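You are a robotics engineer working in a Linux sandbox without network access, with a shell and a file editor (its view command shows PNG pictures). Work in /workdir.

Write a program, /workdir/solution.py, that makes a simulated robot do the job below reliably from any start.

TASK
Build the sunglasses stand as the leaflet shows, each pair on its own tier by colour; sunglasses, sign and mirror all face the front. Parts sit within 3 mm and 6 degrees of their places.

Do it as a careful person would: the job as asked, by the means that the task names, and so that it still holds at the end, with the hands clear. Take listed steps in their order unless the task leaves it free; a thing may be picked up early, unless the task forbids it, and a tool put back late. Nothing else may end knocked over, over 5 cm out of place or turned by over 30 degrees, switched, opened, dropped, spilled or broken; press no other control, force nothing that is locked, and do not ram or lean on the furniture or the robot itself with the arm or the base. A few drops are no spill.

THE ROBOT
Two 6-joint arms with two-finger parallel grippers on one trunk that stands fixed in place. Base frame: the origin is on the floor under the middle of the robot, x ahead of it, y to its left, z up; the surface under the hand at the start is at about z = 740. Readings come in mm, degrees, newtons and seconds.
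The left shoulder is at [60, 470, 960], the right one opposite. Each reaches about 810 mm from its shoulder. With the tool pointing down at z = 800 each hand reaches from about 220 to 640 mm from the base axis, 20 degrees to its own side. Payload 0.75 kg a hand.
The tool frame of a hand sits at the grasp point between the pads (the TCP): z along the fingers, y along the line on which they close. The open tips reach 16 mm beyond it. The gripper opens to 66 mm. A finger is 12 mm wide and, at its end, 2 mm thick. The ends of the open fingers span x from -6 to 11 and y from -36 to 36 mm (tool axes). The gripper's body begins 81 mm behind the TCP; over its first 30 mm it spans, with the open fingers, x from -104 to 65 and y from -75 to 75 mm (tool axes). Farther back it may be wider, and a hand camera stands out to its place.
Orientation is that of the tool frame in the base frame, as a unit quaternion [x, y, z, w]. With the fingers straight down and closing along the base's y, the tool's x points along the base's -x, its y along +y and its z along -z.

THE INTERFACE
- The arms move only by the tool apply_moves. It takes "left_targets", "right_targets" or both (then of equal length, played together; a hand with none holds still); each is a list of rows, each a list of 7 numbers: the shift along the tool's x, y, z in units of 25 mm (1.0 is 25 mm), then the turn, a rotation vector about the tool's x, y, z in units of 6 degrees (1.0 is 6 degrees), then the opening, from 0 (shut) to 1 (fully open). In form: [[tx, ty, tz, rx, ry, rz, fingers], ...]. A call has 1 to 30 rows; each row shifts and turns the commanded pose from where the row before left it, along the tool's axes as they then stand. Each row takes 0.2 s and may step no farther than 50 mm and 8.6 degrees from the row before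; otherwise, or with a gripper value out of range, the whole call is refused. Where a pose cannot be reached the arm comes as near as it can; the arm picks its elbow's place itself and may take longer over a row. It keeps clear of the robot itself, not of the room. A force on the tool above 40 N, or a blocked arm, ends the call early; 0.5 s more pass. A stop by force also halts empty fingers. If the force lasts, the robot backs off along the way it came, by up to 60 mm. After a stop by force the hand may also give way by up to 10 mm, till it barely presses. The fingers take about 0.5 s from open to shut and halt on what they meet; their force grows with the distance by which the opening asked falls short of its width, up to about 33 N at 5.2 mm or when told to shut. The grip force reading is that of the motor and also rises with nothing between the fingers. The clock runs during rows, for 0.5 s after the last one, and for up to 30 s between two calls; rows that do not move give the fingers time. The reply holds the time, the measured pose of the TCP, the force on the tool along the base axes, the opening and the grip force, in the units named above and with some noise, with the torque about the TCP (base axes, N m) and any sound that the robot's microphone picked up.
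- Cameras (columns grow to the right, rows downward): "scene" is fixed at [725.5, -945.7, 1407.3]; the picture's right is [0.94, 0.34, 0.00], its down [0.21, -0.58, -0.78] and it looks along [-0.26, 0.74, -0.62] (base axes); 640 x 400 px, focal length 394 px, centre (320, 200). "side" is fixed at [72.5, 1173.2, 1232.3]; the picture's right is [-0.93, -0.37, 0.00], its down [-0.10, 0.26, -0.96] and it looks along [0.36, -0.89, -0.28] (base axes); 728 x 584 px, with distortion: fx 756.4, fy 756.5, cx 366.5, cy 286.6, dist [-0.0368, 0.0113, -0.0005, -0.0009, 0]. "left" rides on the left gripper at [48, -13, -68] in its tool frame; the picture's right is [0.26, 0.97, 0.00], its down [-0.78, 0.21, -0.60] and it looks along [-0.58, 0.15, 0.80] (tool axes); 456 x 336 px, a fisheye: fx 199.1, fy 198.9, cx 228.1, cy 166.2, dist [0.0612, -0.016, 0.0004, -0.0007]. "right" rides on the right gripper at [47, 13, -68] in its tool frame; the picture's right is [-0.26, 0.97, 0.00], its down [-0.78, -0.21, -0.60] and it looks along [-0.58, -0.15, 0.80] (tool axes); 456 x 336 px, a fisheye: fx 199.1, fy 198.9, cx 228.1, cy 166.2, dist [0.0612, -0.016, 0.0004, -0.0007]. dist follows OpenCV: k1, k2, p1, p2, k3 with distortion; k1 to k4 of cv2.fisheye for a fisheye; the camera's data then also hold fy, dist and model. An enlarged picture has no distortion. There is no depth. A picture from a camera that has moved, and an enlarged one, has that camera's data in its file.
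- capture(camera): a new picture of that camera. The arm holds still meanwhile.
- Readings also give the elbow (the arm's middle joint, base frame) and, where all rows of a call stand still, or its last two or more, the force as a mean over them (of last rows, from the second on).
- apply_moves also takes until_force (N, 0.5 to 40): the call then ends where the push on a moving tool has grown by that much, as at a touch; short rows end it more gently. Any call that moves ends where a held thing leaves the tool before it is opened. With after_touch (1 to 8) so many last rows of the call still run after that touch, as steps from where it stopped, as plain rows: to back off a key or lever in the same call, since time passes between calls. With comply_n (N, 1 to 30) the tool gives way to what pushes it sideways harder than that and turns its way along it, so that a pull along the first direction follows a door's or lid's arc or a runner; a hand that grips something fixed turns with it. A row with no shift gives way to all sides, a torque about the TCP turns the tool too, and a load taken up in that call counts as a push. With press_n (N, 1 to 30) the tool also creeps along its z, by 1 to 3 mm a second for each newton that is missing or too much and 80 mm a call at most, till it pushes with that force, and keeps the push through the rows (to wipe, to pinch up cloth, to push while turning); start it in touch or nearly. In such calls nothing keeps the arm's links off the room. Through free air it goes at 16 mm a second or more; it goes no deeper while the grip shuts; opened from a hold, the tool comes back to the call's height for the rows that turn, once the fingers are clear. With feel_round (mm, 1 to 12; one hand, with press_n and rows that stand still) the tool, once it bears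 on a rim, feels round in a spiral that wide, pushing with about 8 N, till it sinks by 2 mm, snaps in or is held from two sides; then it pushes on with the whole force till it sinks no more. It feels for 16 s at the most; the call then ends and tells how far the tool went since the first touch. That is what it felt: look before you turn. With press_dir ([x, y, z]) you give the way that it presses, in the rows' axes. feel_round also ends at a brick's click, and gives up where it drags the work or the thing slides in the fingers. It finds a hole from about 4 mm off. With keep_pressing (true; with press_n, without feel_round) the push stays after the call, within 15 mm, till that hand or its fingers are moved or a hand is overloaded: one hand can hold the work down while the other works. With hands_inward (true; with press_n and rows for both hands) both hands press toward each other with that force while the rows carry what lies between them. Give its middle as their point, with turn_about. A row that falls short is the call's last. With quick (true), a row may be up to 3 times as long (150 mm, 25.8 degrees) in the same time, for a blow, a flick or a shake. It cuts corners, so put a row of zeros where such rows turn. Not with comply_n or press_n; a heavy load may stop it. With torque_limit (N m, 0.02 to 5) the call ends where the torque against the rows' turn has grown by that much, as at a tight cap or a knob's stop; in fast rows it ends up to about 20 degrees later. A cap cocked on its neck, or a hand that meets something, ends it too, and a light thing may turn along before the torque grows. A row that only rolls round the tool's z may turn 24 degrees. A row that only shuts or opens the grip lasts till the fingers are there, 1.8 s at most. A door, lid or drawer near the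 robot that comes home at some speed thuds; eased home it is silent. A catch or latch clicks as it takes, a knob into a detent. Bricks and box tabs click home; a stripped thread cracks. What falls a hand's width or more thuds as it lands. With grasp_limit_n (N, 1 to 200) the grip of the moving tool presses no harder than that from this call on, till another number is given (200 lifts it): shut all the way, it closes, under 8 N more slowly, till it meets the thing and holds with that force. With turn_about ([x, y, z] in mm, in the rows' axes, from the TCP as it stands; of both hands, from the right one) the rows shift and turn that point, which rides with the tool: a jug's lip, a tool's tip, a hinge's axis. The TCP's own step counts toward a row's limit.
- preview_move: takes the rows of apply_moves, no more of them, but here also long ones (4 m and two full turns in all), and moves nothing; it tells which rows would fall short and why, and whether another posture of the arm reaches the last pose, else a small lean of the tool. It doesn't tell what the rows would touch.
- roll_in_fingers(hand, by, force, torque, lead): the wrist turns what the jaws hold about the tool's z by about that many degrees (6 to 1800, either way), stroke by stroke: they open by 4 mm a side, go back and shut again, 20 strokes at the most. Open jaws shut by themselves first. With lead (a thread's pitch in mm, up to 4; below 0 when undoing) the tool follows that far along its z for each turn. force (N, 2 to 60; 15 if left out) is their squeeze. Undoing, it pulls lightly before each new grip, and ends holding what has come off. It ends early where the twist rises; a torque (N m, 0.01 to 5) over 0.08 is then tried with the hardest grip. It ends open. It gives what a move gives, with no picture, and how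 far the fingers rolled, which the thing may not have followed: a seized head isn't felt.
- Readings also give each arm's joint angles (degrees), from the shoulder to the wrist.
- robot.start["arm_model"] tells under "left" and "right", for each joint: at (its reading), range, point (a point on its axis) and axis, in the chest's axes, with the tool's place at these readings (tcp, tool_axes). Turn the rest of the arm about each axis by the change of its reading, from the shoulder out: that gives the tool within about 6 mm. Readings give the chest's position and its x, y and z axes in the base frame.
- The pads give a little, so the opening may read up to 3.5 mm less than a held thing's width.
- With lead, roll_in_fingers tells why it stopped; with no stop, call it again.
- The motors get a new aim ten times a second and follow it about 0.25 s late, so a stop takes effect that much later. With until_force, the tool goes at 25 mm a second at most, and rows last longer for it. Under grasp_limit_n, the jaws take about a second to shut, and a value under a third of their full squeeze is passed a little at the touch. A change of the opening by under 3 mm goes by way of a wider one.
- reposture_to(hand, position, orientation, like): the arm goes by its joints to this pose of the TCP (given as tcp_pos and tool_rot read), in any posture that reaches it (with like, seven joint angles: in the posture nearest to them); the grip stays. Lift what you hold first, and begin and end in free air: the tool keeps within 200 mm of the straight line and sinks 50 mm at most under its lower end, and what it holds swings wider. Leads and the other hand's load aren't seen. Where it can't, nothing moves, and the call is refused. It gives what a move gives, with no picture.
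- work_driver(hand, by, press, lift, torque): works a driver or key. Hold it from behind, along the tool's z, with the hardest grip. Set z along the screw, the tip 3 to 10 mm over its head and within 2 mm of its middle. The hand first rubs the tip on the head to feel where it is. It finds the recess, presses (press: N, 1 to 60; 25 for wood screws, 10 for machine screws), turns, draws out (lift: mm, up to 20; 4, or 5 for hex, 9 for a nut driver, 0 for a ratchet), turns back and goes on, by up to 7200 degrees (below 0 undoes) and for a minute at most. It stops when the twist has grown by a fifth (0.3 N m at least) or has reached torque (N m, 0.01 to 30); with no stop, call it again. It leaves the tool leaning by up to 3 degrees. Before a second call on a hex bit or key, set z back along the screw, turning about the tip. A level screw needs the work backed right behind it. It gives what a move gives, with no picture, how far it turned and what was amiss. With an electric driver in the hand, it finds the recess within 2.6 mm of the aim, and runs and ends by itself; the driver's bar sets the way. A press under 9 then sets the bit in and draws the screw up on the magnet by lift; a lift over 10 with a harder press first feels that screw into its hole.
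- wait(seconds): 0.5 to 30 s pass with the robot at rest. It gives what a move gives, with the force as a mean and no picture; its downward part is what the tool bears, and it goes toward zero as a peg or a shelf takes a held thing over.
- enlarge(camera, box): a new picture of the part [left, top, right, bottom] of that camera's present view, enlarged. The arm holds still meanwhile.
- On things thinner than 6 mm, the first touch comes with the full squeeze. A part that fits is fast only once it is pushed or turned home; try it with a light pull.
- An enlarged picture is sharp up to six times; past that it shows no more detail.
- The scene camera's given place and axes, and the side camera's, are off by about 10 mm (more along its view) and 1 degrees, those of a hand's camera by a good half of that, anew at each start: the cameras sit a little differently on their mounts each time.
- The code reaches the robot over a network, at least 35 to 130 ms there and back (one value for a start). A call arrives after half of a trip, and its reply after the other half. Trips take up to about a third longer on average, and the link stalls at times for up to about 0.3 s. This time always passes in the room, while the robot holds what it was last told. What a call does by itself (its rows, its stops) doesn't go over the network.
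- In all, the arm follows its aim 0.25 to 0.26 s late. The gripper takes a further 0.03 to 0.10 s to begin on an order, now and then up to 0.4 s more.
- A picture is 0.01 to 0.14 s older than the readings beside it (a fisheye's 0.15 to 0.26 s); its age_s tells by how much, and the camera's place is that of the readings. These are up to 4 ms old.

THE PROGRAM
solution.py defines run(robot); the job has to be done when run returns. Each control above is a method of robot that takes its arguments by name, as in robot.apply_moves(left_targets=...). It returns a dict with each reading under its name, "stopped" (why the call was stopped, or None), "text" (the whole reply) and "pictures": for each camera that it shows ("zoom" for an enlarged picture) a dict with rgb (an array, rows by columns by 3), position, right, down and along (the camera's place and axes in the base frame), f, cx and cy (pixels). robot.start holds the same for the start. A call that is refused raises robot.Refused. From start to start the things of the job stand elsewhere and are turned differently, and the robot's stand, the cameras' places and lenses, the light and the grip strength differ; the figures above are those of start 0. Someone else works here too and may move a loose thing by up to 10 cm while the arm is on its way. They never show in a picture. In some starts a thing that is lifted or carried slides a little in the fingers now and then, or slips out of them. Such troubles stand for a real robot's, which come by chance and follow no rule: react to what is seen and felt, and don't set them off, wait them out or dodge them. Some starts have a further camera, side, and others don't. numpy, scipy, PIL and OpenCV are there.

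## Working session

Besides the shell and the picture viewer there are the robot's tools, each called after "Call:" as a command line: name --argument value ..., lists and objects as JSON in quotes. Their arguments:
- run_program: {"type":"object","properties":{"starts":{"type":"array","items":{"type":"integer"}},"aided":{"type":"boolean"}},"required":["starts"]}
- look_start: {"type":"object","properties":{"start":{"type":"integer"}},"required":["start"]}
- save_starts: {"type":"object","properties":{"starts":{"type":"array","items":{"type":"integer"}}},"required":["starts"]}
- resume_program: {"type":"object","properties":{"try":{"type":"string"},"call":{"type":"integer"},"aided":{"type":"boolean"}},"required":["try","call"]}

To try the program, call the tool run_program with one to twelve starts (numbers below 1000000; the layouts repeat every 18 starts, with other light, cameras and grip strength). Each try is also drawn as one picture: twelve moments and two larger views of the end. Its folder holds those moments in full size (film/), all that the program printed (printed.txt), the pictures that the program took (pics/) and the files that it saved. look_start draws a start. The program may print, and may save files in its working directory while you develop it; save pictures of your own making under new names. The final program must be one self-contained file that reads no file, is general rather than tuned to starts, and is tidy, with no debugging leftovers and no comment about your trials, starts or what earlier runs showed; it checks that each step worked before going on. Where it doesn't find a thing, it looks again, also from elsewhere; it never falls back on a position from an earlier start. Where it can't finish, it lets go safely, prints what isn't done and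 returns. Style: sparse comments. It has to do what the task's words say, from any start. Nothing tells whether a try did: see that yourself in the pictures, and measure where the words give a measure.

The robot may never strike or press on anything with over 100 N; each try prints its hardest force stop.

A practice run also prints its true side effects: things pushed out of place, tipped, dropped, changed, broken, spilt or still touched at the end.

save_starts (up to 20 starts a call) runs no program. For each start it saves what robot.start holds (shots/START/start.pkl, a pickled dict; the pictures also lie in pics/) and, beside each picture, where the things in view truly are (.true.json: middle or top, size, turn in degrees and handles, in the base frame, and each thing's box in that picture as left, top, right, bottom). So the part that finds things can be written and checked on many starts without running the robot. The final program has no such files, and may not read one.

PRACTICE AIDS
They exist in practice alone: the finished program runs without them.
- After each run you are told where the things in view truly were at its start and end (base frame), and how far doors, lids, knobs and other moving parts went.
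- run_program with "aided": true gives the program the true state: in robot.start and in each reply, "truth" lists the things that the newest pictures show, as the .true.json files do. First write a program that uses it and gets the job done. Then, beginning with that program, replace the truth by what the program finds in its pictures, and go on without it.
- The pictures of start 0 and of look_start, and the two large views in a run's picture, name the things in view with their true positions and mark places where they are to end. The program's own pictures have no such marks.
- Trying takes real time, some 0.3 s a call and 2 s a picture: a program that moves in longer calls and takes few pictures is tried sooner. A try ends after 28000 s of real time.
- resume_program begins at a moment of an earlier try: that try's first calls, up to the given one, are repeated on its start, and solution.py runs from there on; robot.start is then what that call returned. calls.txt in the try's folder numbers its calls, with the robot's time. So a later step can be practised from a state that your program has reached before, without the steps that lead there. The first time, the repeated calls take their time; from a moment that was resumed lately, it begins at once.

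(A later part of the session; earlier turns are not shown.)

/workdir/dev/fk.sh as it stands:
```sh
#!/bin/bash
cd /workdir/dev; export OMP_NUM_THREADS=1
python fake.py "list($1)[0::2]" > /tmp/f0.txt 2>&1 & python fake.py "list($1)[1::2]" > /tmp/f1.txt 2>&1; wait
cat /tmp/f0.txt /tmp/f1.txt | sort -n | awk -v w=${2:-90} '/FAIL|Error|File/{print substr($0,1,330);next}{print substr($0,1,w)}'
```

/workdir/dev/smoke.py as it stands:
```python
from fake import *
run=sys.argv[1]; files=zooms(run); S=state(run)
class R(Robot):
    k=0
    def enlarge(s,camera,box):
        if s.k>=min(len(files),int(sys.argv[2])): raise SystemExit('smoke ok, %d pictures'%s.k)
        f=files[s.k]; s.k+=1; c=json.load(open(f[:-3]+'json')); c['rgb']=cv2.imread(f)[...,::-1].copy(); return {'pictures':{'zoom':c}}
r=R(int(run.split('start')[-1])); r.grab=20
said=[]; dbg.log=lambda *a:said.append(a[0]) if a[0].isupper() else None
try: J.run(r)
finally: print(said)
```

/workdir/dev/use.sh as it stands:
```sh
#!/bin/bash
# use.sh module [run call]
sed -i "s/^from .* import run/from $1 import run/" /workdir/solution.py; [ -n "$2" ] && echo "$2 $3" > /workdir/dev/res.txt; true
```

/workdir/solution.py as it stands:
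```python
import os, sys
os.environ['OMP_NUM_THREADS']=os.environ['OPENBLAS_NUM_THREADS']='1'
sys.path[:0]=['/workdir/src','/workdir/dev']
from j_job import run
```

```bash
cd /workdir; cat src/h_cell.py
```

```text
from g_plan import *  #D
import dbg  #D

# ---------------------------------------------------------------- looking and moving

RESTS = {kind: SHAPES[kind].rests() for kind in PINCHES if kind != "plinth"}
MOVABLE = set(RESTS) - set(SLOTS)
SLID = np.array([2.1, 0.35, 2.1, 1, 3.5, 0.9])


def in_workspace(xy):
    return (abs(xy - [540, -60]) < [340, 720]).all(1)


def frame(arm, target, half):
    """The corners of a square round the target that faces the arm's camera."""
    return target + half * lattice((-1, 1), (-1, 1), (0,)) @ arm.camera()[:3, :3].T


class Cell(World):
    """The two arms at the table: they look, find things and move without touching them."""

    def __init__(self, robot):
        super().__init__([Arm(robot, "right"), Arm(robot, "left")])
        self.lost, self.drawn, self.unsure, self.bounds, self.setbacks = [], set(), [], None, 0
        for arm in self.arms:
            arm.home = arm.ik(pose((310, arm.side * 540, 1040), pointing(arm.side * 15, 0)))

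    def obstacles(self, *but, more=(), **others):
        things = [(part.shape, part.T) for part in self.parts if not part.hand and part not in but]
        return Obstacles(things + [*more], **others)

    def hand(self, arm):
        return spheres(max(arm.opening, arm.width), arm, arm.held and (arm.held.shape, arm.held.T))

    def other(self, arm):
        return self.arms[arm is self.arms[0]]

    def travel(self, arm, goal, alone=True):
        """Takes an arm to a posture by a free way; unless both are to work together, the other makes room."""
        other = self.other(arm)
        if alone and abs(other.q - other.home).max() > 5:
            self.travel(other, other.home, False)
        if arm.adrift:
            arm.anchor()
        path = route(arm, goal, self.obstacles(balls=limb(other, other.q, self.hand(other))), self.hand(arm))
        if not path:
            raise Trouble("no free way for the %s arm" % arm.name)
        if arm.move(path):
            raise Trouble("the %s arm was stopped on its way" % arm.name)

    def reach(self, arm, T, pace=0.5, push=None, partly=False):
        """Moves the tool to the pose T in a straight line or, with partly, as far that way as it can go."""
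        here = arm.tool()
        way = twist(inv(here) @ T)
        n = 1 + int(max(norm(way[:3]) / (6 if partly else 12), norm(way[3:]) / 4))
        q, ease = reachable(arm, np.array([here @ nudge(way * (i + 1) / n) for i in range(n)]))
        q = q[np.minimum.accumulate(ease) > (-5 if partly else -9)]
        if len(q) < n and not partly:
            raise Trouble("out of the %s arm's reach" % arm.name)
        if len(q) and arm.move(q[(len(q) + 1) % 2::2] if partly else q, pace, push):
            raise Trouble("the %s arm was stopped" % arm.name)

    def lift(self, arm, height, pace=0.5):
        self.reach(arm, raised(arm.tool(), height), pace, partly=True)

    def look(self, arm, points, *first):
        """Takes a picture of these points and refines the poses of the known parts in it; tells which fitted."""
        pic = arm.zoom(points)
        self.age(arm)
        middle, fits, absent = np.mean(points, 0), {}, []
        nearest = sorted(self.parts, key=lambda p: norm(app(p.where(), p.shape.centre) - middle))
        for part in [*first, *(p for p in nearest if p not in first and p.hand in (None, arm))]:
            cam = app(self.predict(arm, part)[0], part.shape.edges[::9, :3])
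            if len(fits) < 7 and (pic.inside(pic.project(cam)) & (cam[:, 2] > 15)).mean() > 0.25 * (part not in first):
                fits[part] = fit = self.track(arm, pic, part)
                plain = fit.expected > 0.5 and np.median(cam[:, 2]) < 430 and part.kind not in FIXTURES
                if plain and not (fit.good or part.built or part.hand) and fit.score < 0.3 and fit.fill < 0.75:
                    absent.append(part)
        dbg.looked(self, arm, pic, fits)  #D
        for part in absent:
            self.forget(part)
        if any(self.missing(kind) for kind in SHAPES):
            self.discover(arm, pic)
        return [part for part, fit in fits.items() if fit.good]

    def track(self, arm, pic, part):
        """Fits a part where it should be, and also a little farther off if it is held or may have been moved."""
        fit = self.fit_hinged(arm, pic, part)
        if part.hand and fit.strain < 2 and fit.weakest > 0.28:  # it may be seen edge-on or from very close
            fit.good |= fit.n > 12 and fit.score > (0.3 if fit.n > 25 else 0.55)
        if part.hand or (not fit.good and not part.built and fit.expected > 0.4):
            before = self.cov.copy()
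            slid = SLID * (np.array([3, 1, 3, 1, 3, 1]) if fit.weakest < 0.2 else 1) if fit.good else 3 * SLID
            self.blur([part], slid if part.hand else on_table(9, 7))
            self.cov[part.span, part.span] += LEANING * (part in self.slotted())
            wider = self.fit(arm, pic, part)
            better = wider.score * wider.n > 1.02 * fit.score * fit.n + 2 and wider.strain < 3
            if wider.good and (better if fit.good else wider.score > 0.42):
                dbg.log("  wider", part.kind, fit.good and twist(inv(fit.T) @ wider.T), "%.2f %d" % (fit.score, fit.n))  #D
                fit = wider
            else:
                self.cov = before
        if fit.good:
            self.absorb(arm, part, fit)
        if part.kind in SLOTS and fit.score > 0.45 and fit.facing < -0.3 and not (part.hand or part.built):
            dbg.log("  flip", part.kind)  #D
            self.tie(part, part, HALF_TURN, on_table(0.5, 0.5))
        return fit

    def forget(self, part):
        dbg.log("  forget", part.kind, part.where()[:3, 3])  #D
        if part in self.parts:
            self.lost.append(part.where()[:3, 3])
            self.parts.remove(part)
        if part.hand:
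            part.hand.held = None

    def view(self, target, distance, slope=0, skip=0, arms=None):
        """Takes the better placed arm to where it sees the target; tells which, or None."""
        obstacles = self.obstacles()
        options = [(cost + 15 * (arm.side * target[1] < 0) + 40 * bool(arm.held), arm, q) for arm in arms or self.arms
                   for cost, q in itertools.islice(viewpoints(arm, target, distance, obstacles, self.hand(arm), slope),
                                                   skip, skip + 1)]
        if not options:
            return None
        _, arm, q = min(options, key=lambda option: option[0])
        self.travel(arm, q)
        return arm

    def scan(self, target, distance=330, slope=0, skip=0, span=0.58):
        arm = self.view(target, distance, slope, skip)
        if arm:
            self.look(arm, frame(arm, target, span * distance))

    def discover(self, arm, pic):
        """Looks for missing parts: upright at first, and lying in any way once something has been lost."""
        self.check_slots(arm, pic)
        wanted = [(kind, rest) for kind in SHAPES if self.missing(kind) and kind != "holder"
                  for rest in [pose((0, 0, HOLDER_TOP * (kind in SLOTS))), *RESTS.get(kind, []) * bool(self.lost)]]
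        found = self.search(arm, pic, wanted, in_workspace, PROPPED * bool(self.lost))
        for part in [part for part in found if part in self.slotted()][:1]:
            self.place_holder(part)
        self.unsure += [part for part in found if self.lost and part.kind in RESTS and part not in self.slotted()]
        dbg.found(self, arm, pic, found)  #D

    def check_slots(self, arm, pic):
        """A missing sign or mirror may still stand in the holder."""
        holder, doubt = self.the("holder"), on_table(6, 5)
        for kind in [kind for kind in SLOTS if holder and self.missing(kind)]:
            T = holder.T @ SLOTS[kind]
            fit = self.fit(arm, pic, Part(kind, SHAPES[kind], T, None), np.diag(doubt ** 2) + LEANING)
            if fit.good and fit.score > 0.44 and fit.weakest > 0.3 and fit.facing > 0.15:
                part = self.add(kind, T, doubt)
                self.jostle(2)
                self.absorb(arm, part, fit)

    def slotted(self):
        return [part for part in self.parts if part.kind in SLOTS and part.T[2, 2] > 0.9
                and not (part.hand or part.built)]

    def jostle(self, doubt):
        """The holder may have shifted, and what stands in it may have come to lean."""
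        self.blur([self.the("holder"), *self.slotted()], on_table(doubt, doubt))
        for part in self.slotted():
            self.cov[part.span, part.span] += LEANING

    def identify(self, part):
        """Looks from several sides which way up a part lies that may have fallen, and whether it lies flat."""
        kind, shape = part.kind, SHAPES[part.kind]
        size = shape.high - shape.low
        flipped = [part.T @ pose(shape.centre, R) @ pose(-shape.centre) for R in Rotation.create_group("O").as_matrix()
                   if abs(abs(R @ size) - size).max() < 3 and (shape.period == 360 or R[0].sum() > 0)]

        def height(T):
            return app(T, shape.corners)[:, 2].min() - TABLE

        def alike(rest, T):
            up = max(rest[2, :3] @ T[2, :3], (rest @ HALF_TURN)[2, :3] @ T[2, :3] * (shape.period == 180))
            return up > 0.9 and abs(rest[2, 2] - T[2, 2]) < 0.4
        poses = [lying(T, rest) for T in flipped for rest in (np.eye(4), *RESTS[kind]) if alike(rest, T)]
        level = np.arange(len(poses) + len(flipped)) < len(poses)
        poses += [raised(T, max(-height(T), 0)) for T in flipped]
        doubts = [on_table(7, 5) + PROPPED * (not flat) for flat in level]
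        guesses, (evidence, scores) = [Part(kind, shape, T, None) for T in poses], np.zeros((2, len(poses)))
        for slope, skip in ((15, 0), (50, 1), (40, 4)):
            if not (arm := self.view(app(part.T, shape.centre), 130 + shape.radius, slope, skip)):
                continue
            pic = arm.zoom(app(part.T, shape.corners), 0.08)
            self.age(arm)
            self.parts.remove(part)
            for i, guess in enumerate(guesses):
                root = adjoint(inv(guess.T) @ pose(app(guess.T, shape.centre))) * doubts[i]
                fit = self.fit_hinged(arm, pic, guess, root @ root.T)
                if fit.good and height(arm.camera() @ fit.T) > -3.5:
                    guess.T, doubts[i] = arm.camera() @ fit.T, 0.4 * doubts[i]
                    evidence[i] += (fit.score - 0.2) * fit.fill * np.sqrt(fit.extent) * (1 if level[i] else 0.9)
                    scores[i] = max(scores[i], fit.score)
            self.parts.append(part)
            if evidence.any():
                best = guesses[evidence.argmax()]
                part.shape, part.folds = best.shape, best.folds
                self.put(part, best.T, doubts[evidence.argmax()] + 1)
            dbg.looked(self, arm, pic, {part: self.fit(arm, pic, part)})  #D
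        dbg.log("IDENTIFY", kind, evidence, level.sum(), scores.round(2).tolist(), part.T[2])  #D
        rest = max(np.eye(4), *RESTS[kind], key=lambda rest: rest[2, :3] @ part.T[2, :3])
        if scores.max() < 0.42:
            self.forget(part)
        elif rest[2, :3] @ part.T[2, :3] > 0.998:
            self.put(part, lying(part.T, rest), on_table(3, 2))
        else:
            self.put(part, raised(part.T, max(-height(part.T), 0)), np.array([3, 3, 2, 2, 2, 2]))

    def the(self, kind):
        return next((part for part in self.parts if part.kind == kind), None)

    def place_holder(self, part):
        """The holder stands under the sign or the mirror, with the other of the two in its second slot."""
        holder = self.the("holder") or self.add("holder", part.T, np.ones(6))
        upright = inv(part.T) @ lying(part.T, pose(HOLDER_TOP * Z))
        self.tie(holder, part, upright @ inv(SLOTS[part.kind]), on_table(0.5, 0.5))
        for kind in set(SLOTS) - {part.kind} - self.drawn:
            self.tie(self.the(kind) or self.add(kind, part.T, np.ones(6)), holder, SLOTS[kind], on_table(0.5, 0.5))

    def calibrate(self, arm):
        """Looks at the fingers, half shut and open; against a poor background, again from elsewhere."""
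        for turn, needed in ((20, 0.53), (-20, 0.5), (0, 0.45), (0, 0.35)):
            shots = []
            for opening in (24, OPEN):
                arm.jaws(opening)
                shots.append((arm.enlarge([120, 60, 336, 276]), arm.width))
            found = self.locate_camera(arm, shots, needed)
            dbg.log("MOUNT", arm.name, [found], arm.cal[MOUNT], max(self.trials)[0], len(self.trials))  #D
            if found:
                return
            self.travel(arm, arm.home + [turn, 0, 0, 0, 0, 0])

    def survey(self):
        for arm in self.arms:
            self.calibrate(arm)
        for x, y in [(360, 330), (380, 110), (560, 110), (560, 350)]:
            self.scan(np.array([x, y, TABLE + 15]))
        for y in (240, 450, 0, -250, -500):
            if self.missing("leaflet"):
                self.scan(np.array([740, y, TABLE + 130]), 500, 65, span=0.7)
        for x, y in [(560, -110), (360, -130), (350, -350), (370, -550), (530, -520), (520, -320), (690, -520),
                     (690, -310), (690, -110)]:
            self.scan(np.array([x, y, TABLE + 15]))
        for part in [part for part in self.parts if part.score < 0.55 and part.kind in MOVABLE]:
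            if part in self.parts and any(self.missing(kind) for kind in RESTS):
                self.parts.remove(part)  # it may have been taken for a part like it
                self.scan(part.T[:3, 3], 290)
        self.find_missing()
        self.mark_bounds()

    def mark_bounds(self):
        """The table's edge and other people's things may lie just beyond the stretch that the kit is laid out on."""
        corners = np.vstack([app(part.T, part.shape.corners)[:, :2] for part in self.parts if part.kind in PINCHES])
        self.bounds = corners.min(0) - [5, 150], corners.max(0) + [50, 110]

    def within(self, points):
        """How far inside these bounds each row of points lies."""
        return np.minimum(points[..., :2] - self.bounds[0], self.bounds[1] - points[..., :2]).min((-2, -1))

    def find_missing(self):
        """Looks for what is missing, first near where it was lost, then all over and from other sides."""
        spots = lattice((330, 490, 650), range(450, -601, -175), (TABLE + 15,))
        near = np.r_[self.lost[-1][:2] if self.lost else (400, 500), TABLE + 15]
        spots = sorted(spots, key=lambda spot: norm(spot - near))
        ways = ((330, 0, 0), (300, 40, 1), (420, 50, 2))
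        looks = [(spot, *way) for some in ([near], spots[:4], spots[4:]) for way in ways for spot in some]
        for look in looks:
            while self.unsure:
                if (part := self.unsure.pop()) in self.parts and not (part.hand or part.built):
                    self.identify(part)
            if not any(self.missing(kind) for kind in SHAPES):
                return
            self.scan(*look)
```

```bash
cd /workdir; dev/use.sh res 041_start246 582; cat dev/res.py; cat dev/res.txt; tail -2 solution.py
```

```text
from j_job import *
def run(robot):
    r,c=open('/workdir/dev/res.txt').read().split()
    job=dbg.restore(robot,r,int(c))
    print(job.build()); job.withdraw(); dbg.save(job)
041_start246 582
sys.path[:0]=['/workdir/src','/workdir/dev']
from res import run
```

Call:
resume_program --try "041_start246" --call 582

```text
start 246: the program ran to its end; ended at 1017 s after 54 calls; force stops 0; side effects: none; picture: runs/042_start246/film.png
truly, at the start (base frame, mm): stand plinth middle [438.0, 26.0, 777.0], turned 86.0 degrees; tier beam middle [400.0, -105.0, 752.0], turned -109.0 degrees; grooved bar middle [557.0, -194.0, 747.0], turned 118.0 degrees; temple bar middle [485.0, -370.0, 748.0], turned -90.0 degrees; show sunglasses middle [299.0, 370.0, 762.0], turned -118.0 degrees; stand post middle [393.0, 344.0, 786.0], turned 103.0 degrees; tier beam middle [364.0, -203.0, 752.0], turned -80.0 degrees; grooved bar middle [689.0, -271.0, 747.0], turned -149.0 degrees; temple bar middle [549.0, -370.0, 748.0], turned -88.0 degrees; show sunglasses middle [303.0, 149.0, 761.0], turned -83.0 degrees; stand post middle [578.0, -76.0, 786.0], turned -132.0 degrees; tier beam middle [343.0, -377.0, 752.0],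 turned 168.0 degrees; grooved bar middle [600.0, 65.0, 747.0], turned 46.0 degrees; temple bar middle [657.0, -406.0, 748.0], turned -45.0 degrees; show sunglasses middle [449.0, 186.0, 763.0], turned -90.0 degrees; stand post middle [281.0, -66.0, 786.0], turned 25.0 degrees
truly, at the end (base frame, mm): stand plinth middle [352.0, 58.0, 777.0], turned 88.0 degrees; tier beam middle [327.0, 60.0, 788.0], turned -92.0 degrees; grooved bar middle [391.0, 57.0, 795.0], turned 88.0 degrees; temple bar middle [262.0, 63.0, 874.0], turned -93.0 degrees; show sunglasses middle [391.0, 58.0, 820.0], turned 88.0 degrees; stand post middle [326.0, 60.0, 846.0], turned 88.0 degrees; tier beam middle [326.0, 60.0, 944.0], turned 88.0 degrees; grooved bar middle [391.0, 56.0, 873.0], turned -93.0 degrees; temple bar middle [262.0, 62.0, 796.0], turned -92.0 degrees; show sunglasses middle [390.0, 55.0, 897.0], turned 87.0 degrees; stand post middle [326.0, 60.0, 1002.0], turned -91.0 degrees; tier beam middle [326.0, 60.0, 866.0], turned -93.0 degrees; grooved bar middle [391.0, 59.0, 951.0], turned -91.0 degrees; temple bar middle [261.0, 62.0, 952.0], turned 89.0 degrees; show sunglasses middle [391.0, 60.0, 977.0], turned 88.0 degrees; stand post middle [326.0, 60.0, 924.0], turned -92.0 degrees
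```

```bash
cd /workdir; cat runs/042_start246/printed.txt | tail -5; cut -c1-150 runs/042_start246/log.txt | tail -60; dev/fk.sh "range(18)" 130
```

```text
 473 CHECKPOINT 582 review
 476 L1 r pink[0.57 0.53 0.65 n500 s0.7] gbar[0.57 0.53 0.87 n239 s1.1] post[0.80 0.65 0.99 n83 s0.4] beam[0.71 0.40 0.93 n85 s0.6] post[0.79 0.68 0.9
 481 L2 l pink[0.54 0.50 0.75 n500 s1.8] gbar[0.51 0.49 0.81 n257 s1.9] post[0.81 0.50 0.98 n69 s0.6] beam[0.69 0.44 0.95 n101 s0.7] post[0.77 0.68 0.
 481 INSPECT pink sunglasses 2 [ 0.6 -0.4  0.2 -0.1 -0.1 -0.1]
 485 L3 r teal[0.53 0.52 0.60 n432 s1.6] gbar[0.54 0.45 0.78 n190 s1.1] post[0.73 0.63 0.95 n68 s1.0] beam[0.56 0.49 0.98 n100 s0.9] gbar[0.51 0.49 0.
 491 L4 l teal[0.55 0.50 0.81 n500 s2.3] gbar[0.50 0.47 0.73 n160 s1.6] post[0.79 0.53 0.96 n60 s0.7] beam[0.53 0.33 0.99 n178 s1.7] gbar[0.36 0.32 0.
 491 INSPECT teal sunglasses 2 [-3.9  0.7  0.9 -0.1 -0.3  1. ]
 491 RESEAT teal sunglasses 61.14541571080025
 491 GRASP teal sunglasses right 404 [384.   53.2 876.3] tilt 54.0 skew 0 at [-36.5   0.   38. ]
 496 L5 r teal[0.54 0.42 0.92 n170 s1.0] gbar[0.60 0.44 0.74 n132 s0.4] post[0.72 0.55 0.87 n65 s0.6] beam[0.68 0.58 0.98 n169 s1.6] gbar[0.61 0.53 0.
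 498 L6 r teal[0.52 0.41 0.64 n113 s1.2] gbar[0.63 0.50 0.76 n96 s0.7] post[0.78 0.59 0.96 n39 s0.6] beam[0.60 0.52 0.96 n59 s1.1] gbar[0.43 0.38 0.91
 498   at grip [-1.  -1.9  0.4]
 499   at grip [-0.6 -1.4  0.7]
 500   width 5.2 6
 501 L7 r !teal[0.00 0.00 0.00 n0 s0.0] gbar[0.76 0.40 0.93 n41 s0.5] !post[0.77 0.50 0.98 n25 s0.9] beam[0.67 0.57 0.97 n87 s1.3] gbar[0.53 0.43 0.88
 505   carry   [-1.4 -1.9 -0.1 -0.1  0.1  0. ] [ 1.3  0.3 -3.9]
 508   carry   [-0.8 -2.3  0.1 -0.2 -0.1 -0.1] [ 5.7  3.5 -2.8]
 510   carry   [-0.8 -2.4  0.  -0.2  0.  -0.3] [ 5.3  4.6 -2.6]
 512   carry   [-1.9 -1.  -0.3  0.3  0.3 -0.3] [ 1.9  1.6 -2.8]
 514   carry   [-1.1 -1.  -0.2 -0.   0.1 -0.1] [ 0.  -0.9  2. ]
 515 L8 r !teal[0.00 0.00 0.00 n0 s0.0] gbar[0.81 0.50 0.92 n31 s0.5] !post[0.71 0.50 0.98 n24 s0.3] beam[0.67 0.53 0.96 n59 s0.6] gbar[0.40 0.22 0.84
 516   lay [-1.1 -1.   1.2 -0.   0.1 -0. ] [0. 0.]
 519   carry   [-0.6 -1.2 -0.2  0.   0.  -0.2] [ 1.4 -1.6  2.8]
 521   carry   [-0.7 -1.2 -0.3 -0.   0.  -0.2] [-0.9 -1.5  2.4]
 524   carry   [-0.6 -1.  -0.2 -0.1  0.   0. ] [-4.3 -4.8  0.8]
 526   carry   [-0.4 -1.  -0.1 -0.1  0.   0. ] [-3.7 -4.9  0.4]
 528   carry   [-0.4 -1.1 -0.4  0.1  0.1 -0.2] [ 0.  -1.3  2.2]
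 529 L9 r !teal[0.00 0.00 0.00 n0 s0.0] gbar[0.81 0.50 0.92 n31 s1.0] !post[0.69 0.50 0.98 n23 s0.8] beam[0.68 0.53 0.89 n59 s0.4] gbar[0.39 0.28 0.82
 530   lay [-0.4 -0.9  1.1  0.1  0.1 -0.2] [0. 0.]
 533   carry   [-0.4 -0.9 -0.3  0.1  0.1 -0.2] [ 0.4 -1.8  1.9]
 535   carry   [-0.2 -0.8 -0.2  0.2  0.  -0.1] [ 0.3 -1.2  2.9]
 538   carry   [ 0.3  0.3  0.3 -0.1 -0.1  0.2] [ 4.5  4.1 -3.5]
 539 L10 r !teal[0.00 0.00 0.00 n0 s0.0] !gbar[0.00 0.00 0.00 n0 s0.0] !post[0.71 0.50 0.97 n20 s0.4] beam[0.65 0.52 0.93 n56 s0.8] gbar[0.41 0.30 0.8
 539   lay [ 0.3  0.2  1.6 -0.1 -0.1  0.2] [0. 0.]
 548 L11 r teal[0.52 0.50 0.61 n444 s1.1] gbar[0.53 0.48 0.78 n204 s0.9] post[0.76 0.50 0.97 n40 s0.5] beam[0.49 0.48 0.98 n78 s0.7] gbar[0.48 0.47 0.
 553 L12 l teal[0.55 0.52 0.82 n500 s4.3] gbar[0.44 0.39 0.71 n175 s1.7] post[0.77 0.52 0.96 n58 s1.5] beam[0.53 0.30 0.98 n176 s1.1] gbar[0.43 0.43 0
 553 INSPECT teal sunglasses 2 [ 0.3  1.4  0.6  0.1 -0.6 -0.2]
 559 L13 r yellow[0.56 0.50 0.71 n500 s0.9] gbar[0.49 0.48 0.70 n173 s0.8] plinth[0.63 0.47 0.94 n91 s0.3] post[0.86 0.50 0.98 n37 s0.3] beam[0.70 0.4
 564 L14 l yellow[0.48 0.45 0.70 n436 s1.6] gbar[0.54 0.52 0.73 n166 s1.3] post[0.75 0.61 0.91 n65 s0.3] plinth[0.69 0.61 0.80 n149 s1.5] beam[0.71 0.
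 564 INSPECT yellow sunglasses 2 [ 1.  -0.2  0.6 -0.2 -0.   0.3]
0 cpu 31 robot 1030 picks 24 [348.  22.]   (teL0) (poR0) plR0 siL9 beR9 tbR0 gbR0 yeL0 poR0 beR18 tbR0 (gbR-45s) gbR18 teL9 poR-9 
1 cpu 31 robot 997 picks 23 [378. -68.]   (poR0) (beR0) plR9 siL-18 beR0 tbR9 gbR36 yeL-18 poR0 beR0 tbR18 (gbR27s) gbR0 teR-18 po
2 cpu 29 robot 984 picks 22 [348. -20.]   (gbR0) (poR0) plL36 siL0 beR0 tbR9 gbR0 yeL0 poR0 beR0 tbR18 (gbR45s) gbR0 teL0 poR9 beR
3 cpu 32 robot 1034 picks 24 [459. -16.]   (poR0) (beR0) (gbR36s) siL0 beR9 tbR0 gbR27 yeL9 poR9 beR18 tbR0 gbR-36 teL18 poR18 beR
4 cpu 30 robot 987 picks 23 [342.  52.]   (teL0) plL0 siL0 beR18 tbR45 PASS tbL-27 gbR18 yeL0 poR18 beR18 tbR45 PASS tbL-27 gbR18 
5 cpu 34 robot 1070 picks 24 [360. -80.]   (poR0) plR0 (gbR-45s) siL9 beR0 tbR0 gbR0 yeL9 poR0 beR0 (tbR45s) tbR0 gbR0 teL18 poR18
6 cpu 34 robot 1093 picks 24 [348.  22.]   (teL0) (poR0) plR0 siL9 beR9 tbR45 PASS tbL-27 gbR0 yeL0 poR9 beR18 tbR36 PASS tbL27 gb
7 cpu 37 robot 1124 picks 28 [ 450. -170.]  {'no free way for the right arm'} siL9 (beR0) (gbR0) (poR-9) plR-45 siL36 PASS siR-27 
8 cpu 34 robot 1016 picks 24 [ 330. -110.]   (gbR0) plR0 (gbR45s) siL0 beR0 tbR0 gbR0 yeL18 poR0 beR0 tbR0 gbR0 teR0 poR-9 beR27 (
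9 cpu 31 robot 1158 picks 25 [577. 121.]   (gbL0) (piL0) siL36 beL18 (tbR0) tbL-18 gbL18 yeL27 poL27 beL-36 (tbR0) tbL18 gbL45 teL
10 cpu 36 robot 1087 picks 26 [348.  88.]   (teL0) (piL0) plR18 plL0 siL18 beR18 tbR9 gbR27 yeL0 poL9 beR18 tbR9 gbR27 teL0 poR27 
11 cpu 35 robot 1123 picks 27 [408.  10.]   (poL0) (teL0) (teL0) (poL0) plR36 (poR0) siL27 beR18 tbR45 PASS tbL-27 gbR0 yeL18 poL0
12 cpu 28 robot 966 picks 22 [348.  58.]   (teL0) (piL0) plL0 siL0 beR9 tbR0 gbR18 yeL0 poL0 beR18 tbR9 gbR27 teL0 poR27 beR18 tbR
13 cpu 32 robot 953 picks 21 [378. -38.]   (poR0) plR27 siL45 PASS siR-27 beR0 tbR18 gbR0 yeL27 poR0 beR0 tbR27 gbR0 teL45 poL18 b
14 cpu 28 robot 967 picks 21 [432. -35.]   (poR45) (gbR-36) siL0 beR9 tbR18 gbR0 yeL9 poR9 beR18 tbR27 gbR27 teL18 poR27 beR27 tbR
15 cpu 33 robot 1018 picks 23 [348. -20.]   (poL0) (teL0) (piL9) (poR18) plR36 siL0 beR0 tbR9 gbR0 yeL0 poR0 beR0 tbR9 gbR36 teL0 
16 cpu 35 robot 1086 picks 25 [360. -20.]   (teL0) (poR0) plR27 siL36 PASS siR-27 beR0 tbR18 gbR36 yeL27 poL0 beR9 tbR27 gbR-36 te
17 cpu 29 robot 983 picks 23 [348. -92.]   siL45 (poR0) plR0 siL27 beR0 tbR0 gbR0 yeL18 poR0 beR0 tbR0 gbR0 teL18 poR0 beR0 (tbR45
```

```bash
cd /workdir/dev; export OMP_NUM_THREADS=1; (python fake.py "[7]" v > /tmp/f7.txt 2>&1 &  ) ; head -20 fake.py; sleep 45; cut -c1-170 /tmp/f7.txt | grep -v "carry\|at grip\|width\|held\|L[0-9]\|lay\|home\|try\|tenon\|RESULT" | head -70
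```

```text
from off import *
import j_job as J, e_arm, traceback
e_arm.FRICTION[:]=0; e_arm.GIVE[:]=0; e_arm.DRAG[:]=0; e_arm.Arm.anchor=lambda s:None
NAME={'stand plinth':'plinth','tier beam':'beam','stand post':'post'}
class Robot(Stub):
    def __init__(s,st):
        super().__init__(st); s.T={n:pose(s.start[n+'_tcp_pos'],Rotation.from_quat(s.start[n+'_tool_rot']).as_matrix()) for n in('left','right')}; s.t=0; s.grab=0
    def apply_moves(s,left_targets=None,right_targets=None,**o):
        n='left' if left_targets else 'right'; rows=left_targets or right_targets; s.t+=.2*len(rows)+.7
        for r in rows: s.T[n]=s.T[n]@nudge(np.array(r[:6])*[25,25,25,6,6,6])
        return {n+'_tcp_pos':s.T[n][:3,3],n+'_tool_rot':Rotation.from_matrix(s.T[n][:3,:3]).as_quat(),n+'_grip_width':r[6]*66 or s.grab,n+'_force':[0,0,0],'stopped':None,'text':''}
class Fake(J.Job):
    def look(s,arm,points,*first): arm.robot.t+=1.5; return list(first)
    def find_missing(s): pass
    def close_on(s,part,arm,g,*a):
        arm.robot.grab=J.GRIPS[part.kind].widths[g]-1; s.n+=1; G=J.GRIPS[part.kind].poses[g]; part.score=.6; s.note.append('%s%s%d%s'%(dbg.short(part.kind)[:2],arm.name[0].upper(),round(np.degrees(np.arctan2(G[2,0],-G[2,2]))),'s'*int(J.GRIPS[part.kind].skews[g]!=0))); return super().close_on(part,arm,g,*a)
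    def set_down(s,*a): s.note[-1]='('+s.note[-1]+')'; return super().set_down(*a)
    def hand_over(s,*a): s.note.append('PASS'); return super().hand_over(*a)
    def pull(s,*a): s.note.append('PULL'); return super().pull(*a)
    def tenon_shows(s,*a): return True
HOLDER inf 15.422238871420332 -20.0 [-6.15 -6.17]
GRASP sign left 21 [612.26 267.81 757.99] tilt 9.0 skew 0 at [ 0.  0. 19.]
SITE [ 450. -170.] 0.0 705.5061692232141
GRASP beam right 31 [ 372. -220.  740.] tilt 0.0 skew 0 at [0.  0.  7.5]
PARK beam [ 346.17 -591.46] 11 -7.0 -543.0
GRASP grooved bar right 42 [ 505. -247.  740.] tilt 0.0 skew 0 at [0. 0. 9.]
PARK grooved bar [ 592.75 -314.49] 9 171.0 -299.0
GRASP post right 83 [ 518. -110.  740.] tilt -9.0 skew 0 at [ 0.  0. 40.]
PARK post [ 298.67 -225.61] 12 1.0 -199.0
GRASP plinth right 68 [631. -99. 740.] tilt -45.0 skew 0 at [ 0. 26. 62.]
SITE [ 450. -170.] 2.654667305121143e-14 567.0846849586627
GRASP sign left 104 [612.26 267.81 758.  ] tilt 36.0 skew 0 at [31.  0. 17.]
PASS sign left 27 gap 20.0 [321.78  97.9  996.73] at [ 0.  0. 19.]
GRASP beam right 31 [ 346.17 -591.46  740.  ] tilt 0.0 skew 0 at [0.  0.  7.5]
GRASP temple bar right 40 [ 474. -511.  740.] tilt 0.0 skew 0 at [0.  0.  7.5]
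GRASP grooved bar right 42 [ 592.75 -314.49  740.  ] tilt 0.0 skew 0 at [0. 0. 9.]
GRASP yellow sunglasses left 255 [316. 268. 740.] tilt 36.0 skew 0 at [36.5  0.  39. ]
PASS yellow sunglasses left 12 gap 29.0 [347.98 160.77 949.43] at [-3.5  0.  29.5]
GRASP post right 28 [ 315. -115.  740.] tilt 0.0 skew 0 at [ 0.  0. 40.]
GRASP beam right 31 [ 373. -322.  740.] tilt 0.0 skew 0 at [0.  0.  7.5]
GRASP temple bar right 117 [ 593. -470.  740.] tilt 0.0 skew 0 at [0.  0.  7.5]
GRASP grooved bar right 106 [ 680. -246.  740.] tilt -36.0 skew 0 at [0. 0. 9.]
GRASP teal sunglasses right 27 [290.  37. 740.] tilt 0.0 skew 0 at [ 3.5  0.  29. ]
GRASP post right 29 [ 298.67 -225.61  740.  ] tilt 9.0 skew 0 at [ 0.  0. 40.]
GRASP beam right 31 [ 371. -382.  740.] tilt 0.0 skew 0 at [0.  0.  7.5]
GRASP temple bar right 41 [ 545. -482.  740.] tilt 9.0 skew 0 at [0.  0.  7.5]
GRASP grooved bar right 60 [ 732. -401.  740.] tilt 45.0 skew 20 at [ 0. -0.  9.]
PARK grooved bar [ 621.25 -391.19] 32 149.0 -344.0
GRASP grooved bar right 42 [ 621.25 -391.19  740.  ] tilt 0.0 skew 0 at [0. 0. 9.]
GRASP pink sunglasses right 188 [441.  94. 740.] tilt -16.0 skew 28 at [-3.5  0.  31. ]
PARK pink sunglasses [ 592.51 -254.52] 18 79.0 -188.0
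GRASP pink sunglasses right 30 [ 592.51 -254.52  740.  ] tilt 9.0 skew 0 at [ 3.5  0.  31. ]
GRASP post right 31 [386. -18. 740.] tilt 27.0 skew 0 at [ 0.  0. 40.]
TROUBLE no free way for the right arm 
GRASP cap right 86 [ 353.96 -479.57  740.02] tilt 18.0 skew 0 at [ 0.  0. 40.]
GRASP mirror left 95 [640.53 226.57 758.  ] tilt 27.0 skew 0 at [36.  0. 46.]
PASS mirror left 14 gap 24.0 [378.59  45.42 972.89] at [ 0.  0. 50.]
INSPECT pink sunglasses 2 [-0.   0.   0.6 -0.   0.   0. ]
INSPECT teal sunglasses 2 [-0.   0.   0.6  0.  -0.  -0. ]
INSPECT yellow sunglasses 2 [ 0.   0.   0.6  0.  -0.   0. ]
```

```bash
cd /workdir/dev; OMP_NUM_THREADS=1 python smoke.py 037_start220 25 2>&1 | tail -2; cd ..; dev/use.sh j_job; tail -1 solution.py
```

```text
['MOUNT', 'MOUNT', 'IDENTIFY']
smoke ok, 25 pictures
from j_job import run
```

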